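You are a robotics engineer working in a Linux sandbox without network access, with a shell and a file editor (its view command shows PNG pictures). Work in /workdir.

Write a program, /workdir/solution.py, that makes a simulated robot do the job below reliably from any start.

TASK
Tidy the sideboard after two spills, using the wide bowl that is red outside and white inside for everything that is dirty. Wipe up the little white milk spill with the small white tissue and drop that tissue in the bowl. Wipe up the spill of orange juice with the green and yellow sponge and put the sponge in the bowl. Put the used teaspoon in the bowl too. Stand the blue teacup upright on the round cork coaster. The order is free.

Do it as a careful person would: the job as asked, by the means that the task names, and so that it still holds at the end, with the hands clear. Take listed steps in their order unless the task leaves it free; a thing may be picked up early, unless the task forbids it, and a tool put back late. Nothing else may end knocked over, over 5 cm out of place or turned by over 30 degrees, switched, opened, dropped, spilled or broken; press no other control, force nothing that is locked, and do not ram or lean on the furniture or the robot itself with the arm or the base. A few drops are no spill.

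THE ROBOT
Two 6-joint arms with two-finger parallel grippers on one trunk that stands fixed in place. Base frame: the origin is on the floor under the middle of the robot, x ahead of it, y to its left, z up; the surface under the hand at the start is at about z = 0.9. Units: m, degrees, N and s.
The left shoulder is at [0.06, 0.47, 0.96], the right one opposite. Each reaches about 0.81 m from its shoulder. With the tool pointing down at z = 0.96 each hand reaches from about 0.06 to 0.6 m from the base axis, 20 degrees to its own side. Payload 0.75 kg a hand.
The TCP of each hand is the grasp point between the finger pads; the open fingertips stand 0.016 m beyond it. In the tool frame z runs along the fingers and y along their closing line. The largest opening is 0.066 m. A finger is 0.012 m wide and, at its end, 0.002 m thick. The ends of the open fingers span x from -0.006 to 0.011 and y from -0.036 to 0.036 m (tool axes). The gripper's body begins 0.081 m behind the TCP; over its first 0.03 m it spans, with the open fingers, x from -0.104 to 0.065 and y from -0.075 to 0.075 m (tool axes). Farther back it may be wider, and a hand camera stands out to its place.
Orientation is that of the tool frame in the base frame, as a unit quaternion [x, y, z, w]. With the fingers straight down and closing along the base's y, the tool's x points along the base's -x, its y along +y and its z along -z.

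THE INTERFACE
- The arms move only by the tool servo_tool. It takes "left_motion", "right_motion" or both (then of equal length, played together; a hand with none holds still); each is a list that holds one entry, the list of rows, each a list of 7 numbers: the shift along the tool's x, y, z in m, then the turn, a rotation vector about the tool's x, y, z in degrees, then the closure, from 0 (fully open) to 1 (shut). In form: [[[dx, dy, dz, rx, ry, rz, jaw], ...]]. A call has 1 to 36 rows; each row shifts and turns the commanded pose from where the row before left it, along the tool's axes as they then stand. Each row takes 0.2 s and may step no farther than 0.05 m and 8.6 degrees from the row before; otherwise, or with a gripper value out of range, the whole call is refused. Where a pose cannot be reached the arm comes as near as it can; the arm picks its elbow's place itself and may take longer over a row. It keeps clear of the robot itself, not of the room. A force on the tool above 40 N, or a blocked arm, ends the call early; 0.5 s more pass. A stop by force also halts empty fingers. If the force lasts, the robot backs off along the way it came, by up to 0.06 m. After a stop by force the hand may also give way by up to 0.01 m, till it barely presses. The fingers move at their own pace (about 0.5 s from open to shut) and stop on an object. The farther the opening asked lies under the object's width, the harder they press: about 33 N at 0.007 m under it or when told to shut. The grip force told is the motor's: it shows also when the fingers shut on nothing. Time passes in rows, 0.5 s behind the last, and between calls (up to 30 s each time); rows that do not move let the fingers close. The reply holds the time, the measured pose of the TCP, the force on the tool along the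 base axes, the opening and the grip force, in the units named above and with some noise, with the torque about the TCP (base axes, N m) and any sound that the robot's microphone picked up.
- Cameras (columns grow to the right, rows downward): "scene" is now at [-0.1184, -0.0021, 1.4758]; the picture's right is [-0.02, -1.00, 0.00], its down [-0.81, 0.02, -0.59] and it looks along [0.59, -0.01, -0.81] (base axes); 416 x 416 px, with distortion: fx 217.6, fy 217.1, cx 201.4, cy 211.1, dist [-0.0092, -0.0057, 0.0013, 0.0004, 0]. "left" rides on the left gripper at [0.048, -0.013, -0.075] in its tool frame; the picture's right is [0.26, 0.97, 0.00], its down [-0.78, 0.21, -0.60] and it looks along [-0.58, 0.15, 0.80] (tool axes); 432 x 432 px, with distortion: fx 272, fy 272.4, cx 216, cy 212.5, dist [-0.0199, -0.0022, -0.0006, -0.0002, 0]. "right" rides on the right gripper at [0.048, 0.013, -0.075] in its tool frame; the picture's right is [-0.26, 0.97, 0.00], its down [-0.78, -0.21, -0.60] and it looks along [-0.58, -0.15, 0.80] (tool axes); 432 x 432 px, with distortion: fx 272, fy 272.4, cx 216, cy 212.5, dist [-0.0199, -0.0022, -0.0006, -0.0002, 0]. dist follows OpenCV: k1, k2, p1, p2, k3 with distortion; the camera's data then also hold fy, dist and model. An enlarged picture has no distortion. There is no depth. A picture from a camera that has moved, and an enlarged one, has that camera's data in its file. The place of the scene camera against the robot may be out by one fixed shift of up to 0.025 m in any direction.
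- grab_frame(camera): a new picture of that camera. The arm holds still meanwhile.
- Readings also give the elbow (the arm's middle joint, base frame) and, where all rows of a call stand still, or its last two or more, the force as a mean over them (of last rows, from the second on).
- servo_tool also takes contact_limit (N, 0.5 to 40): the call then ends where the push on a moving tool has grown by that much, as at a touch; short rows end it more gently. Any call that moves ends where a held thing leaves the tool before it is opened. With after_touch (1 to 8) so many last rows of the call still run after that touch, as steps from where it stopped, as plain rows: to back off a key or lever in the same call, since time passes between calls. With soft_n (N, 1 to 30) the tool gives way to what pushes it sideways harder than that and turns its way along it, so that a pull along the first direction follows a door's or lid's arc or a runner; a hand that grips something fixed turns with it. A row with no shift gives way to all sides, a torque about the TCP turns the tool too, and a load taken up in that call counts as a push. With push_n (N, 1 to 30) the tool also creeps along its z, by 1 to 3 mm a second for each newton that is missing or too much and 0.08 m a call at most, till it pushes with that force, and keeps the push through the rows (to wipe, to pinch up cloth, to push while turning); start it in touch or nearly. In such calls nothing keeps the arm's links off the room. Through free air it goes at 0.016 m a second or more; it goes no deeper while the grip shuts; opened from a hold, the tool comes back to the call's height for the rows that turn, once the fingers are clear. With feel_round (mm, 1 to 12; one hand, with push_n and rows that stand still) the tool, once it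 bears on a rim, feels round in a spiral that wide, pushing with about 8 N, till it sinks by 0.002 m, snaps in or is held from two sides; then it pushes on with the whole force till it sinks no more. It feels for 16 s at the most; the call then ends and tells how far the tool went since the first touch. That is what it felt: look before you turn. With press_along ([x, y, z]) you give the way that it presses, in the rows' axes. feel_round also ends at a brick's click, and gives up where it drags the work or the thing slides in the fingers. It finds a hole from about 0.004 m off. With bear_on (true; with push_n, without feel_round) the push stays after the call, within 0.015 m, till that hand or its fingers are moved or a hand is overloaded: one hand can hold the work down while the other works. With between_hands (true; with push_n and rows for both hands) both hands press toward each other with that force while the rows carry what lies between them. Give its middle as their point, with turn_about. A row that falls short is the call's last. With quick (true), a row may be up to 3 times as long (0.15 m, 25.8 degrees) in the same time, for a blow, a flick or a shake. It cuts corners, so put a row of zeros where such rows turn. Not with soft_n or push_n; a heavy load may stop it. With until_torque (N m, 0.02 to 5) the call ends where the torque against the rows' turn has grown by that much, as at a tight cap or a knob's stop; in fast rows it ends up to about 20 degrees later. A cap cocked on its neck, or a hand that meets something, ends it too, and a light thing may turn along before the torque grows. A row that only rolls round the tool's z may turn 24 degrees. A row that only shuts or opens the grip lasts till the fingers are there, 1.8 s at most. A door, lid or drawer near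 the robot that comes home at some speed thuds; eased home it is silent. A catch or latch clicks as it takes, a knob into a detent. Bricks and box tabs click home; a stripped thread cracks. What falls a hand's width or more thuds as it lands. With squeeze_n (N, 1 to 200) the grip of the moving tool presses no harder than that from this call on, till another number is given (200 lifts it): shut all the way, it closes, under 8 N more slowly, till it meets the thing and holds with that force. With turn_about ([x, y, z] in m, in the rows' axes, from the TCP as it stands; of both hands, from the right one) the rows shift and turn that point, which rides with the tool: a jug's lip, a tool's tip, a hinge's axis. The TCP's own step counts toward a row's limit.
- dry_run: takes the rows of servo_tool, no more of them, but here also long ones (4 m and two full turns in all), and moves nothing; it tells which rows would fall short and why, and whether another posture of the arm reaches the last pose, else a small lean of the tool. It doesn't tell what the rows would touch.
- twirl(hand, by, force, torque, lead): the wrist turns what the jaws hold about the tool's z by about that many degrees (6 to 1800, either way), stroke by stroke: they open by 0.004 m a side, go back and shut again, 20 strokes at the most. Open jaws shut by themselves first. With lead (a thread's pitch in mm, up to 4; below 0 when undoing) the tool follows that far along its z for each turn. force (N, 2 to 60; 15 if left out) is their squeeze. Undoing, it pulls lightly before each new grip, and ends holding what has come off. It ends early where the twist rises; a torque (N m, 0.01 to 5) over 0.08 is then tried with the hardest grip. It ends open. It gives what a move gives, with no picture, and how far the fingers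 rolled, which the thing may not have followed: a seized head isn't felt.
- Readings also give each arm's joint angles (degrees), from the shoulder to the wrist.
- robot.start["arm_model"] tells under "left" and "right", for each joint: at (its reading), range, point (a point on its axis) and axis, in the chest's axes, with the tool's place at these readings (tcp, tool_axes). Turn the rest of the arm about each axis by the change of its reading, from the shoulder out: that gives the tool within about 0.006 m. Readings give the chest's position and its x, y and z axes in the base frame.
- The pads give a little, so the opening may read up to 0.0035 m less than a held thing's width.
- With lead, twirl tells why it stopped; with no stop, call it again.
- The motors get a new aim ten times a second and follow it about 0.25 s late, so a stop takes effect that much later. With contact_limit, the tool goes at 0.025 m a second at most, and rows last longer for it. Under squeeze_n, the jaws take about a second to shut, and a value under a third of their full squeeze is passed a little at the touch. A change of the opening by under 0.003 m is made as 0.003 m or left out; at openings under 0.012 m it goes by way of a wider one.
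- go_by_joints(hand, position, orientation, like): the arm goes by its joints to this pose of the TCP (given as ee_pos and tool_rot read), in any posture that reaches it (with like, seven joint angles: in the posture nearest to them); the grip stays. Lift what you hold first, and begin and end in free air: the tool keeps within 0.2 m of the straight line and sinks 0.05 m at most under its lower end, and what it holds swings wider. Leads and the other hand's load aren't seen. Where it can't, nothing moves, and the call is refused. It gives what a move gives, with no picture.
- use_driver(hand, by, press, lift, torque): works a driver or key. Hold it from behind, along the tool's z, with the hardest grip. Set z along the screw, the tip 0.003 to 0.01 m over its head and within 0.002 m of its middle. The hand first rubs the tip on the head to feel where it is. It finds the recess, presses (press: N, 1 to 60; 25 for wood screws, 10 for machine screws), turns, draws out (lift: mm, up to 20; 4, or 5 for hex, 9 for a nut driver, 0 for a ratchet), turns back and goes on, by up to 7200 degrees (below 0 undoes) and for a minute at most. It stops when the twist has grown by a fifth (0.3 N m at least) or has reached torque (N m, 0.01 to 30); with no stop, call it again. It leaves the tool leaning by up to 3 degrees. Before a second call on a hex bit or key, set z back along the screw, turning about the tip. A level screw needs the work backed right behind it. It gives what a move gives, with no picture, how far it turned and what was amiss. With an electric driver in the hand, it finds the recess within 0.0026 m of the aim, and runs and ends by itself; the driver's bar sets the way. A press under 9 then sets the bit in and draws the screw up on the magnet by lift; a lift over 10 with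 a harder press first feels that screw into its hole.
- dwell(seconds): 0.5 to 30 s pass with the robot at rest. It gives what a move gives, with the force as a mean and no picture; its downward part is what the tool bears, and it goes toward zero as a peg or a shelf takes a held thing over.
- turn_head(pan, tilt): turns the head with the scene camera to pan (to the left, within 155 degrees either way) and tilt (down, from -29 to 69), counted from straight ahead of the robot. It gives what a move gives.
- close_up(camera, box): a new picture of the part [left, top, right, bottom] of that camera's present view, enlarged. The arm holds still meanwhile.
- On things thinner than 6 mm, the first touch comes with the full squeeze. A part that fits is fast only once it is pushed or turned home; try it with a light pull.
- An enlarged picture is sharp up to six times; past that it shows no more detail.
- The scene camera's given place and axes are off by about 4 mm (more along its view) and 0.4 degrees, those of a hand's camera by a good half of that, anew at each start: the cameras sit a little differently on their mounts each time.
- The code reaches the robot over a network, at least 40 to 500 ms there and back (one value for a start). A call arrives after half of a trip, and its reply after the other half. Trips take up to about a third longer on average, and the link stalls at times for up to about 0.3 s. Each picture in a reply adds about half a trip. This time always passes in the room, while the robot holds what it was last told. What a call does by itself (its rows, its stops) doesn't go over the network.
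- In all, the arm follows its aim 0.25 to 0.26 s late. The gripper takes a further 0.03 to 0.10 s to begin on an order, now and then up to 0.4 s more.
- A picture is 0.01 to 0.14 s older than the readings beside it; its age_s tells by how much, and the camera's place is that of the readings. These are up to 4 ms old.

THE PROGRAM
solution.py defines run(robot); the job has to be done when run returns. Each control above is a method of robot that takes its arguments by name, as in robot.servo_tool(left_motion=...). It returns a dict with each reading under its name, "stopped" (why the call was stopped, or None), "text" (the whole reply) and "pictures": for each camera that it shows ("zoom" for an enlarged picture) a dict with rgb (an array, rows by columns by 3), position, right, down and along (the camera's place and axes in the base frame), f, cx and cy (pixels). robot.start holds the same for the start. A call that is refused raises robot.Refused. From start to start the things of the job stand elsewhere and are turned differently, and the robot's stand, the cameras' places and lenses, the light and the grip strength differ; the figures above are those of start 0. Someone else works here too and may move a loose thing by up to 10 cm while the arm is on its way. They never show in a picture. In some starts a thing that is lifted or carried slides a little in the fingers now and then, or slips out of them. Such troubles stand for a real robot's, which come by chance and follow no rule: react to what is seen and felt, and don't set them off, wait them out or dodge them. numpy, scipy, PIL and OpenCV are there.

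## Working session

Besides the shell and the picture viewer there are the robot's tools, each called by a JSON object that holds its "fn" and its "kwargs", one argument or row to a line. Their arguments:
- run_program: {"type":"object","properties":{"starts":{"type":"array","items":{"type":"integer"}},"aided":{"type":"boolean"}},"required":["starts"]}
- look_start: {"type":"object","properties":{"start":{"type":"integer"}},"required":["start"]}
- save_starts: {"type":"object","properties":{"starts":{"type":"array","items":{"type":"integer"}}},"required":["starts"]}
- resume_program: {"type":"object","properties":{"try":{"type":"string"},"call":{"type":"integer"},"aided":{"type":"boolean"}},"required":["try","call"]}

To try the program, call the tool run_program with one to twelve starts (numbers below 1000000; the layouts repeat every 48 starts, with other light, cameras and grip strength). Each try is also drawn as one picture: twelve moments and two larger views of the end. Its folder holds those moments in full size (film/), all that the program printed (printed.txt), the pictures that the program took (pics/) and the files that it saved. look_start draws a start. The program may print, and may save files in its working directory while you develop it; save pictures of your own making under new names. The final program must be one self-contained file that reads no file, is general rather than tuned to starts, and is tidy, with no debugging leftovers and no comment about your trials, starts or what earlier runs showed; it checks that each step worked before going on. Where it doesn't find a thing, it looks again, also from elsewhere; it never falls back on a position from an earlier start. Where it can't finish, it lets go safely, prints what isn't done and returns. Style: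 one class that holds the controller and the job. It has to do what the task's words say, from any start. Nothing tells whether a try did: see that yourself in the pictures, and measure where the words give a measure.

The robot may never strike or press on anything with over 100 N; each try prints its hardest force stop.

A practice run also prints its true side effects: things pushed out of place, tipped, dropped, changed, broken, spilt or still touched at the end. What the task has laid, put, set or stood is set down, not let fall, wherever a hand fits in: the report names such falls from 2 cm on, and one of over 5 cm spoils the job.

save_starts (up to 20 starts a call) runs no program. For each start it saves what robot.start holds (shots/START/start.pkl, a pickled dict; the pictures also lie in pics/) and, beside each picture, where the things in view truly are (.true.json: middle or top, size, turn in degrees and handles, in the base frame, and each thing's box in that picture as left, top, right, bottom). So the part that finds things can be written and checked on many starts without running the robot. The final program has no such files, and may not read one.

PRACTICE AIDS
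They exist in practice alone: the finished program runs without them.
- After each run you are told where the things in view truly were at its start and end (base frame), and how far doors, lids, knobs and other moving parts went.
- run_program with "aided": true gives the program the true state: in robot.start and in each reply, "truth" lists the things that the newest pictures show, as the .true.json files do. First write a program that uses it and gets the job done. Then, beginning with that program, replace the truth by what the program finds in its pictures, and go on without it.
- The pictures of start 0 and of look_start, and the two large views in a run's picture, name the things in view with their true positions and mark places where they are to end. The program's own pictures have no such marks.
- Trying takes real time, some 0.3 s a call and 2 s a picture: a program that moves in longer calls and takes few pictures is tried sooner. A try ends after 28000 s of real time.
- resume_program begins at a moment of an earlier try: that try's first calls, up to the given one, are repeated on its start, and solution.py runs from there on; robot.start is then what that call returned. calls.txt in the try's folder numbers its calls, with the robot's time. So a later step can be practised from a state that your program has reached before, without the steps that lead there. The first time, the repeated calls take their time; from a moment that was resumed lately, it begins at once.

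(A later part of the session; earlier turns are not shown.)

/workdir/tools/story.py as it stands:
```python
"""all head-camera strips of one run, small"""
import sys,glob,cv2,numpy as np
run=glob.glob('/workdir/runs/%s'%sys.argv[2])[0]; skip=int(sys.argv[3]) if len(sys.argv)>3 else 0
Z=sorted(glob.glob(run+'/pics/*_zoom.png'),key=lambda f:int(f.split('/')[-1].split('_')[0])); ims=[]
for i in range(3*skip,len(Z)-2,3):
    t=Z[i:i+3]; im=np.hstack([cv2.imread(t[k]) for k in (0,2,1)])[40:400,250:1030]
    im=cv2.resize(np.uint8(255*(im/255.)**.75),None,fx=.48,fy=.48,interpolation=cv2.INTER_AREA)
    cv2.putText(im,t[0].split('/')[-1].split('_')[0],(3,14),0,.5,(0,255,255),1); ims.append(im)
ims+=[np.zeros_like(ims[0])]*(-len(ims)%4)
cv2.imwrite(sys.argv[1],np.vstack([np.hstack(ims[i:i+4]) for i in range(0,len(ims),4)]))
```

View /tmp/speck.png

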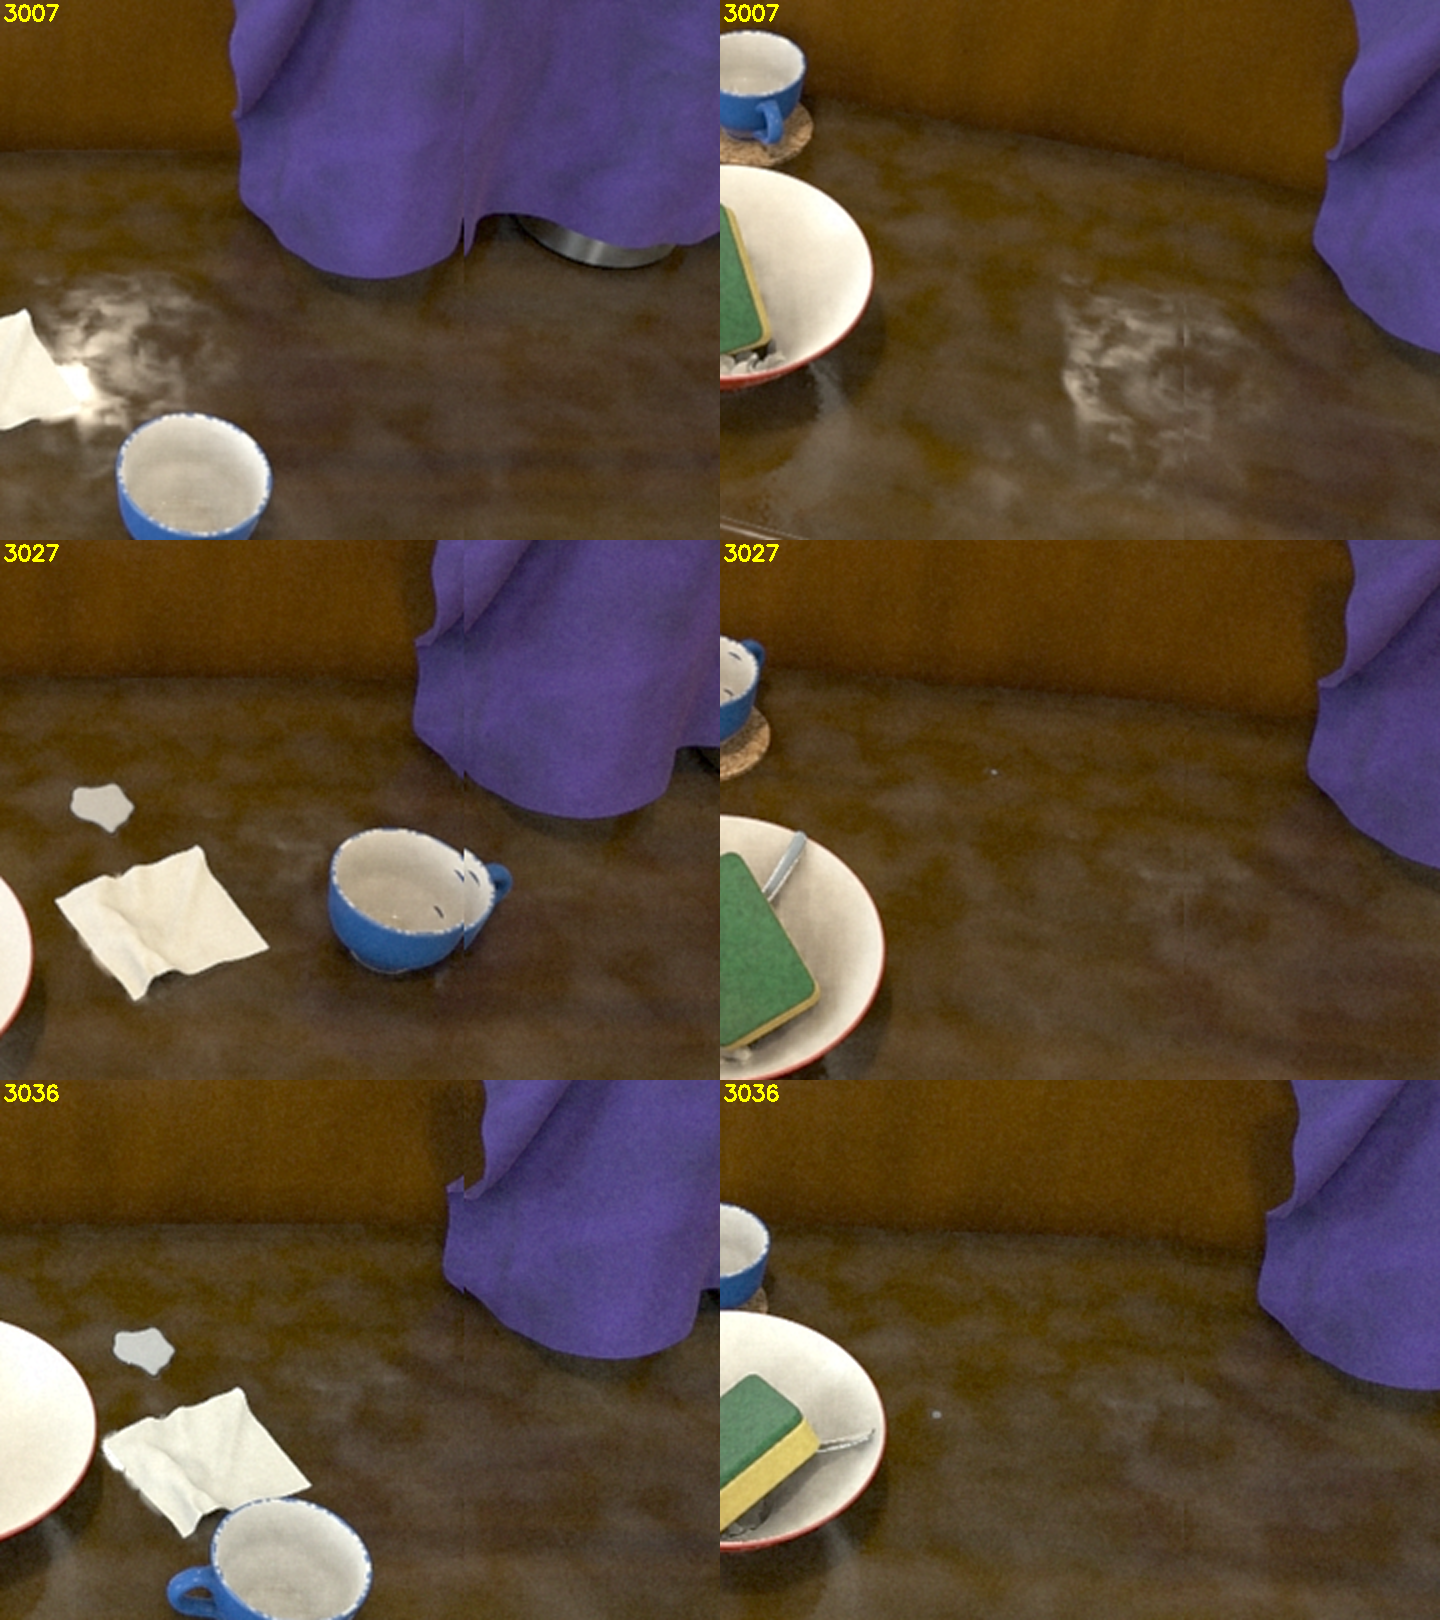

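View /tmp/pair0.png

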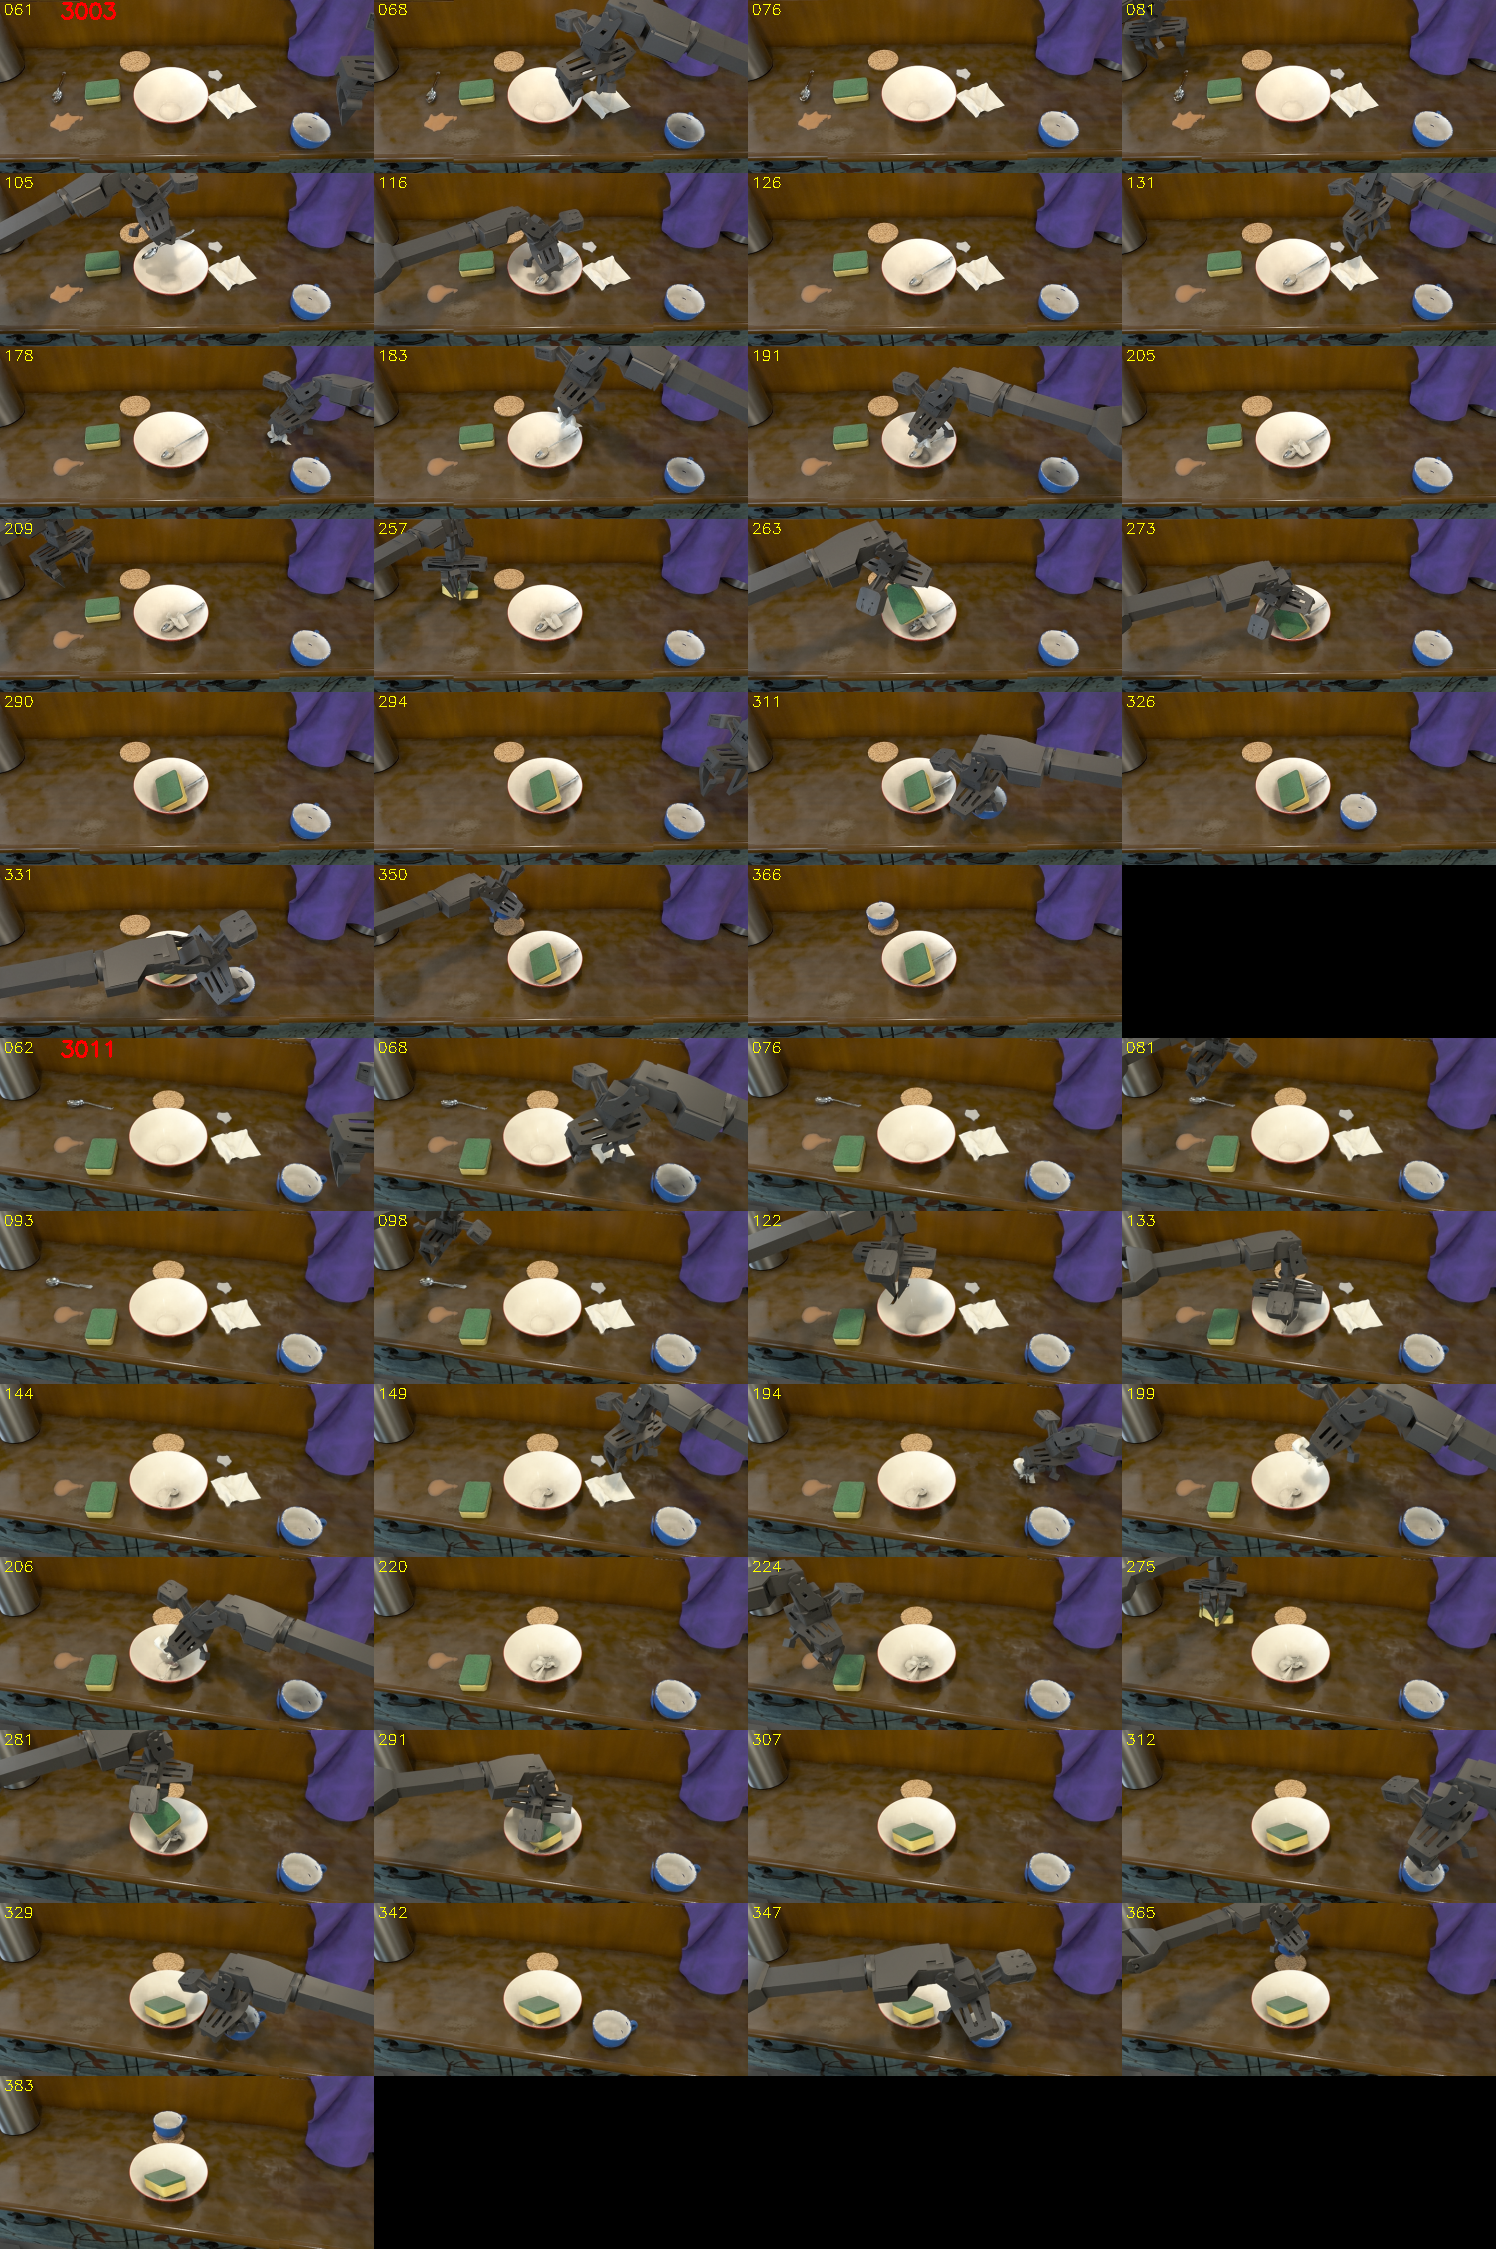

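View /tmp/pair1.png

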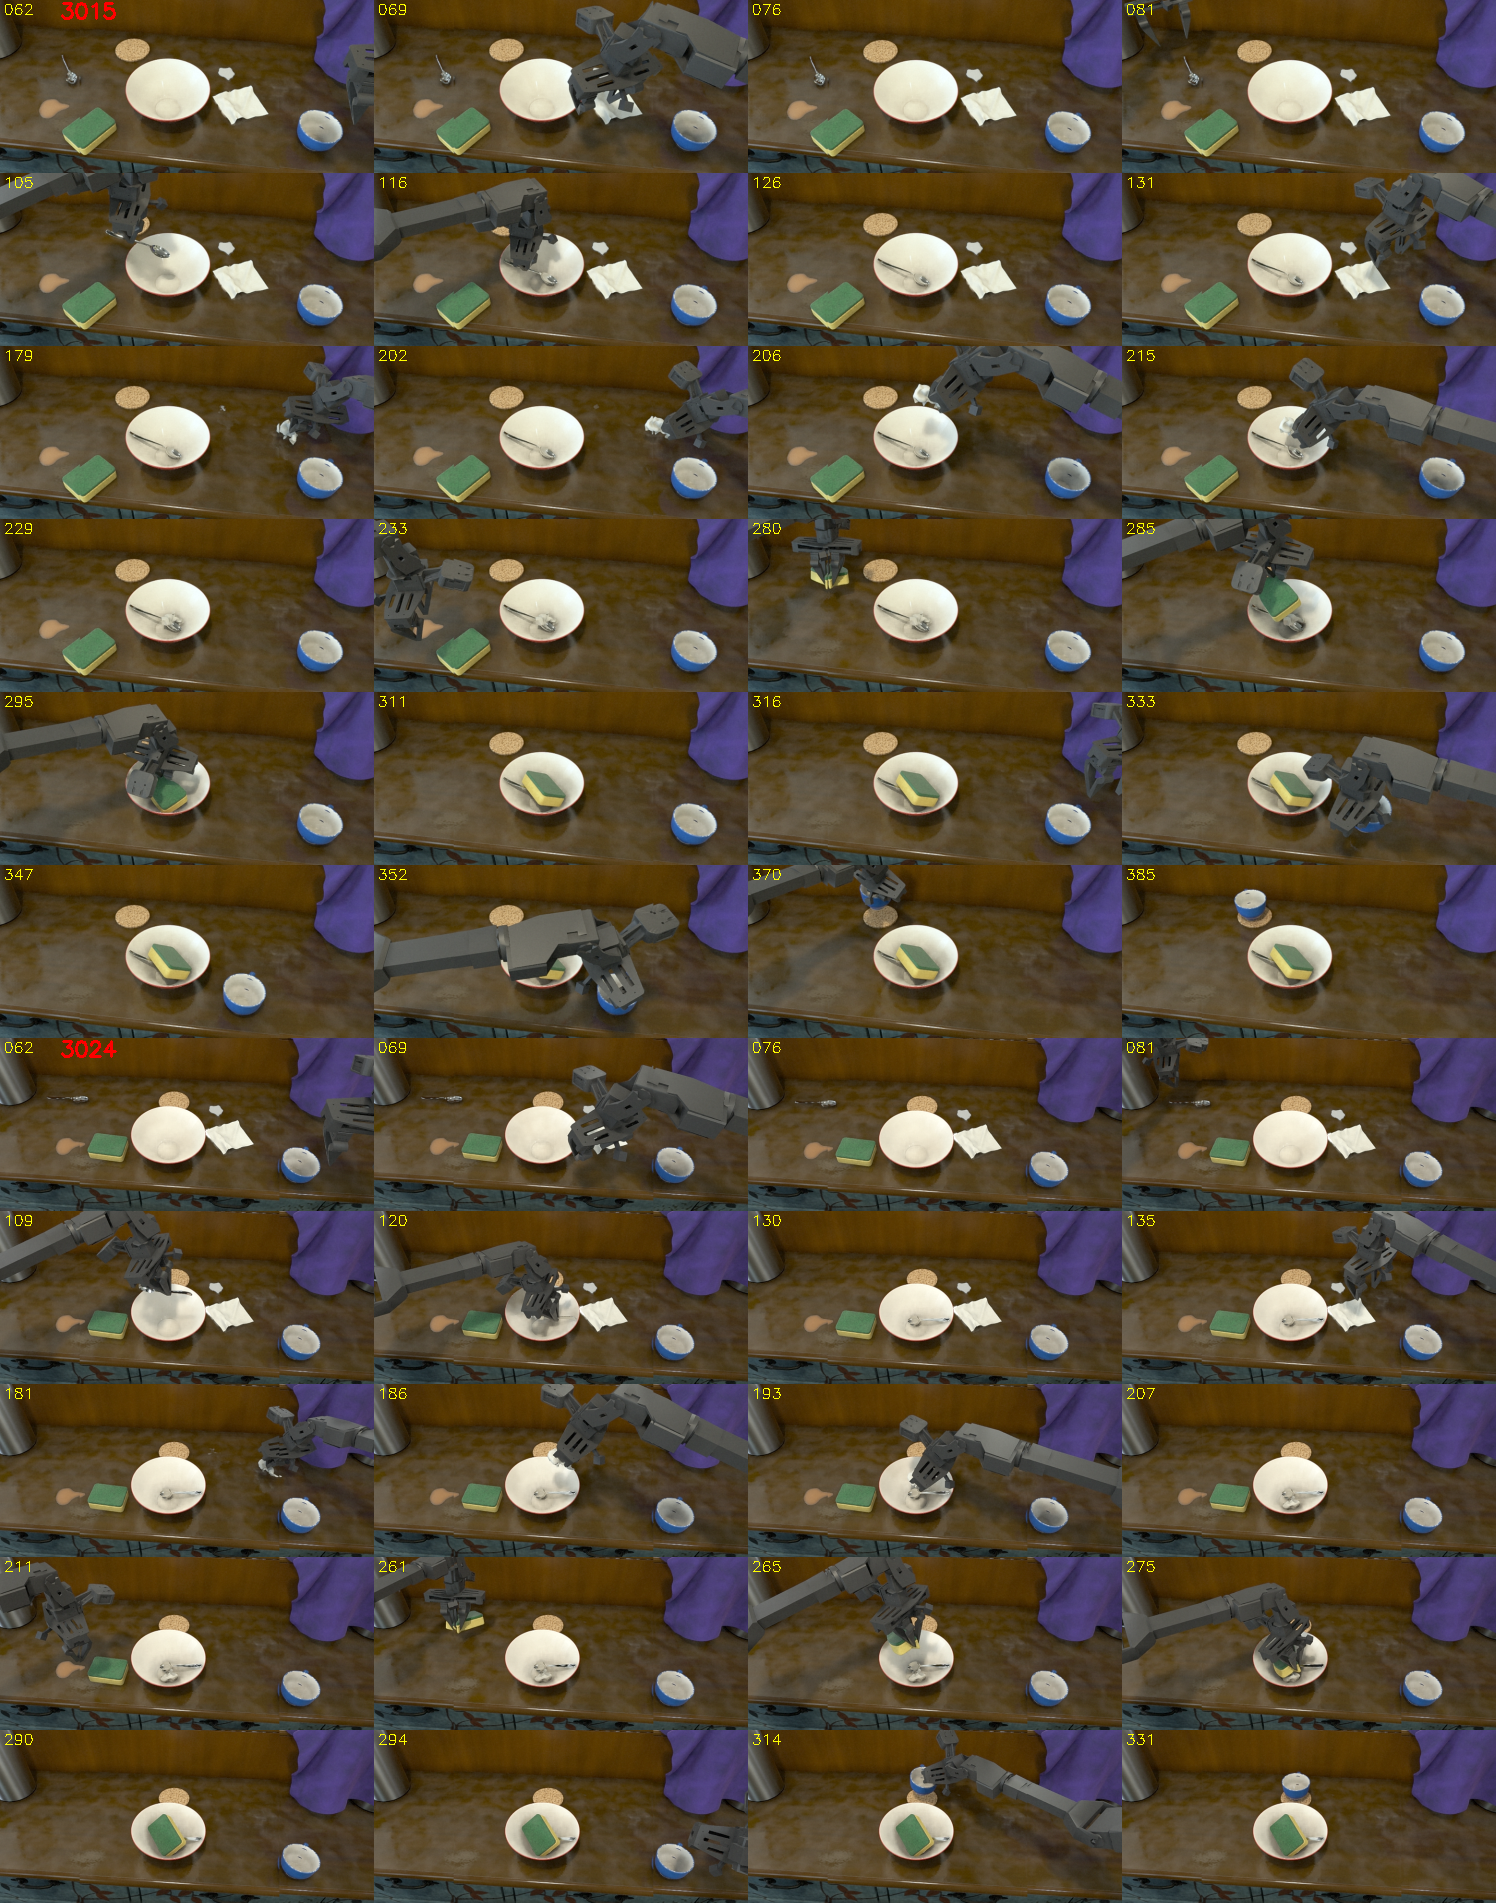

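View /tmp/pair2.png

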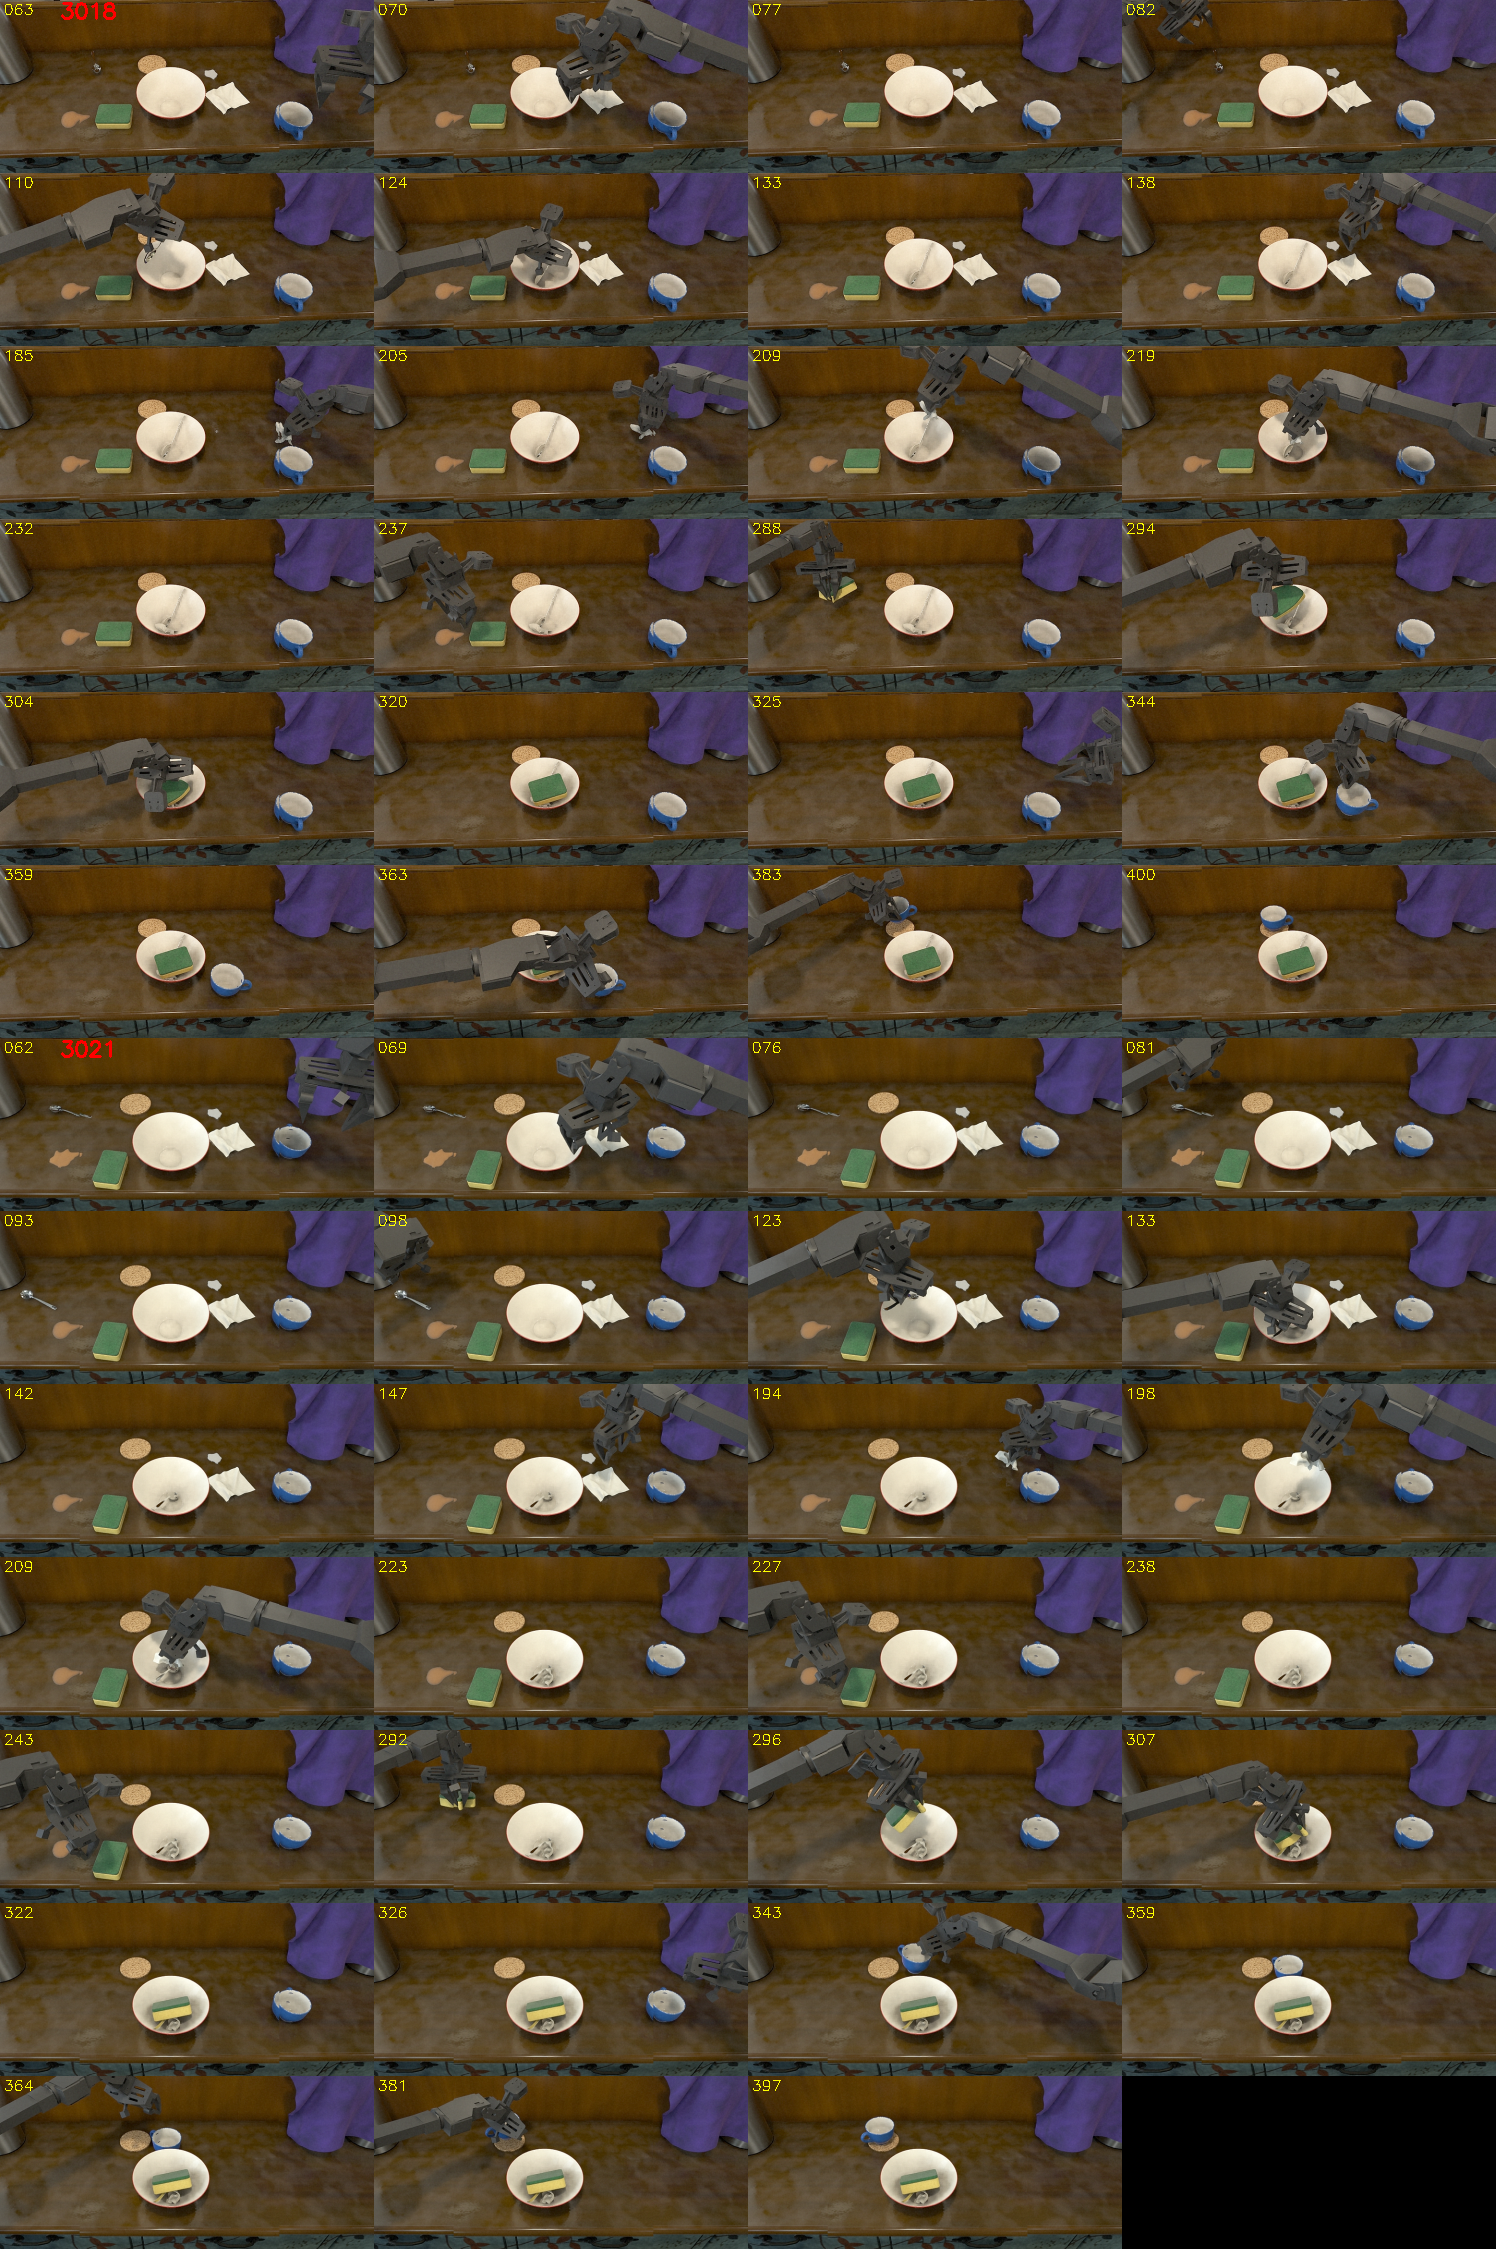

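View /tmp/pair3.png

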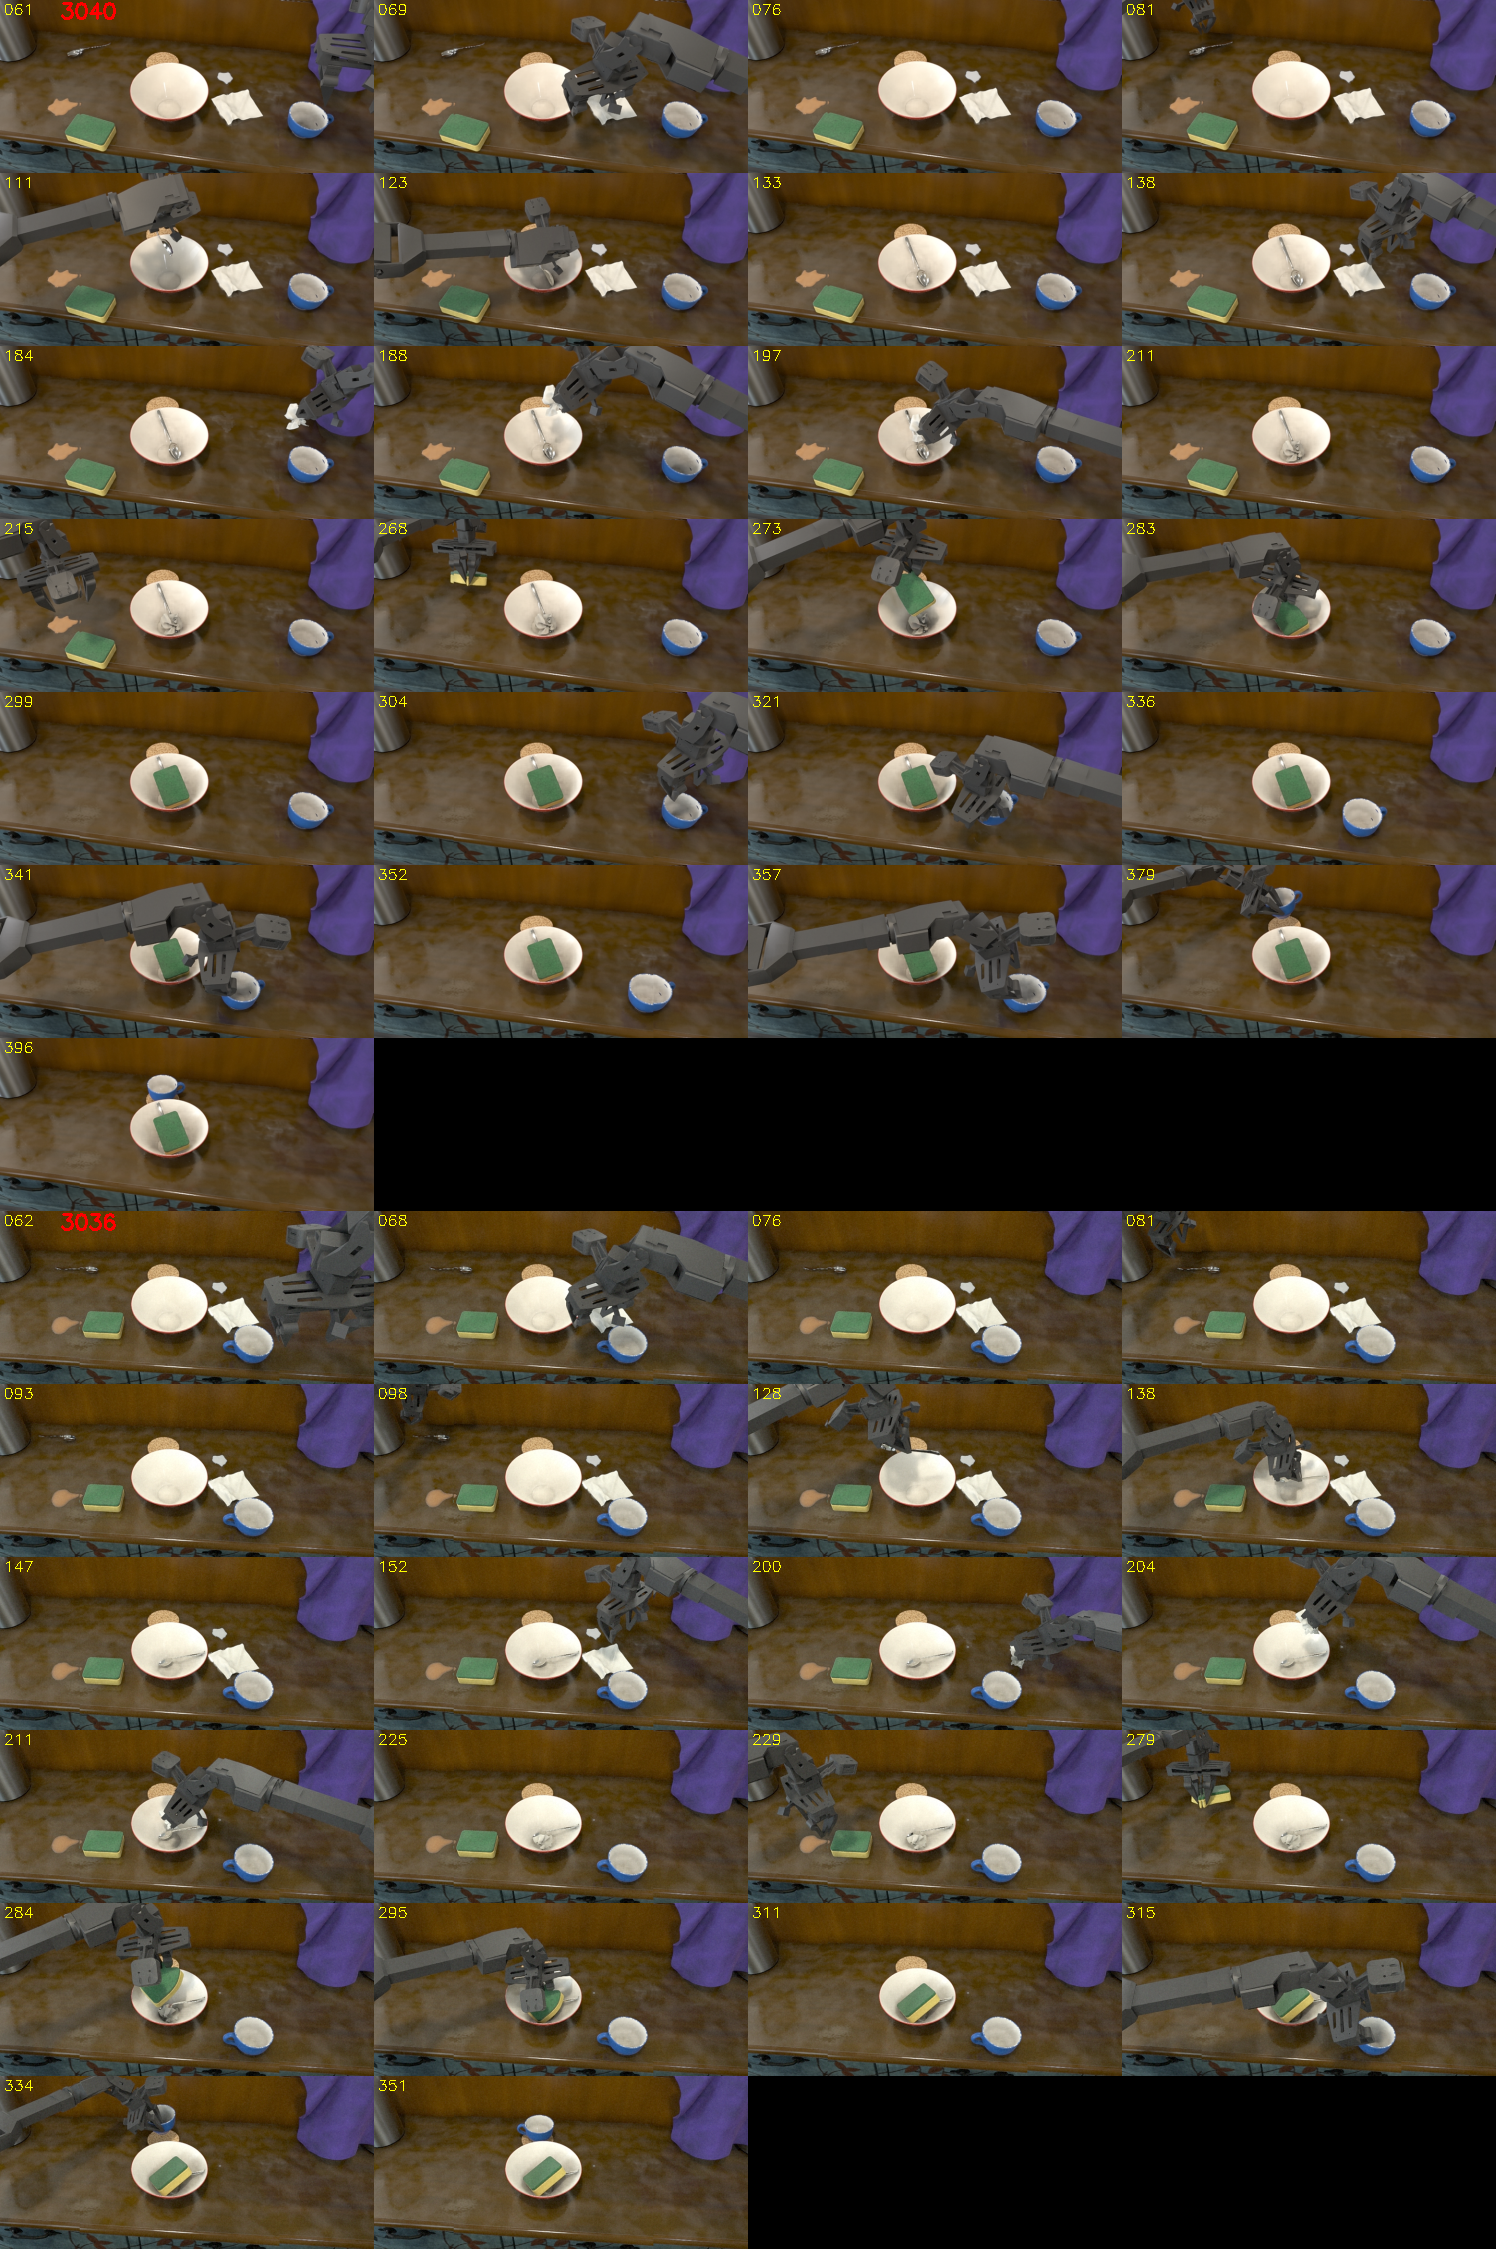

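```bash
cd /workdir && for s in 3000 3007 3027 3031; do python tools/story.py /tmp/s$s.png 057_start$s 8; done
python - <<'E'
import cv2,numpy as np
for n,(a,b) in enumerate(((3000,3007),(3027,3031))):
    A,B=[cv2.imread(f'/tmp/s{s}.png') for s in (a,b)]
    for im,s in ((A,a),(B,b)): cv2.putText(im,str(s),(60,18),0,.7,(0,0,255),2)
    cv2.imwrite(f'/tmp/pair{n+4}.png',np.vstack([A,B]))
E
head -5 runs/057_start3011/calls.txt | cut -c1-200; ls runs/057_start3011; echo; for s in 3011 3021 3036; do echo == $s; sed -n 62,86p runs/057_start$s/calls.txt | cut -c1-170; done; echo == 3040; sed -n 300,325p runs/057_start3040/calls.txt | cut -c1-170; grep -il "left the tool\|leaves\|thud\|slip" runs/057_*/calls.txt
```

```text
1 3.4 s servo_tool
2 6.2 s servo_tool
3 7.3 s turn_head
4 8.9 s dwell
5 9.0 s grab_frame
calls.txt
film
film.png
pics
printed.txt
solution.py

== 3011
62 65.0 s dwell
63 65.1 s grab_frame
64 71.4 s servo_tool
65 71.5 s close_up
66 71.6 s close_up
67 71.7 s close_up
68 81.5 s servo_tool
69 81.6 s close_up
70 81.8 s close_up
71 81.9 s close_up
72 83.4 s dwell
73 83.5 s grab_frame
74 86.6 s servo_tool
75 87.7 s dwell
76 87.8 s grab_frame
77 89.8 s servo_tool
78 97.2 s servo_tool
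79 97.3 s close_up
80 97.4 s close_up
81 97.6 s close_up
82 107.1 s servo_tool
83 107.2 s close_up
84 107.3 s close_up
85 107.5 s close_up
86 109.0 s dwell
== 3021
62 74.4 s dwell
63 74.6 s grab_frame
64 80.4 s servo_tool
65 80.5 s close_up
66 80.8 s close_up
67 81.0 s close_up
68 87.7 s servo_tool
69 87.9 s close_up
70 88.2 s close_up
71 88.5 s close_up
72 90.1 s dwell
73 90.3 s grab_frame
74 93.6 s servo_tool
75 94.8 s dwell
76 95.0 s grab_frame
77 97.0 s servo_tool
78 101.0 s servo_tool
79 101.2 s close_up
80 101.4 s close_up
81 101.7 s close_up
82 107.7 s servo_tool
83 107.9 s close_up
84 108.2 s close_up
85 108.4 s close_up
86 110.0 s dwell
== 3036
62 68.5 s dwell
63 68.6 s grab_frame
64 74.8 s servo_tool
65 74.9 s close_up
66 75.1 s close_up
67 75.3 s close_up
68 81.6 s servo_tool
69 81.7 s close_up
70 81.9 s close_up
71 82.1 s close_up
72 83.7 s dwell
73 83.8 s grab_frame
74 93.5 s servo_tool
75 94.7 s dwell
76 94.8 s grab_frame
77 97.0 s servo_tool
78 103.4 s servo_tool
79 103.5 s close_up
80 103.7 s close_up
81 103.9 s close_up
82 113.7 s servo_tool
83 113.8 s close_up
84 114.0 s close_up
85 114.2 s close_up
86 115.8 s dwell
== 3040
300 411.1 s close_up
301 420.1 s servo_tool
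302 420.3 s close_up
303 420.5 s close_up
304 420.8 s close_up
305 422.4 s dwell
306 422.5 s grab_frame
307 425.2 s servo_tool
308 426.3 s dwell
309 426.5 s grab_frame
310 428.5 s servo_tool
311 436.0 s servo_tool
312 436.2 s close_up
313 436.4 s close_up
314 436.7 s close_up
315 446.1 s servo_tool
316 447.0 s servo_tool
317 447.1 s close_up
318 447.4 s close_up
319 447.6 s close_up
320 449.3 s dwell
321 449.5 s grab_frame
322 452.0 s servo_tool
323 453.1 s dwell
324 453.3 s grab_frame
325 454.4 s servo_tool
```

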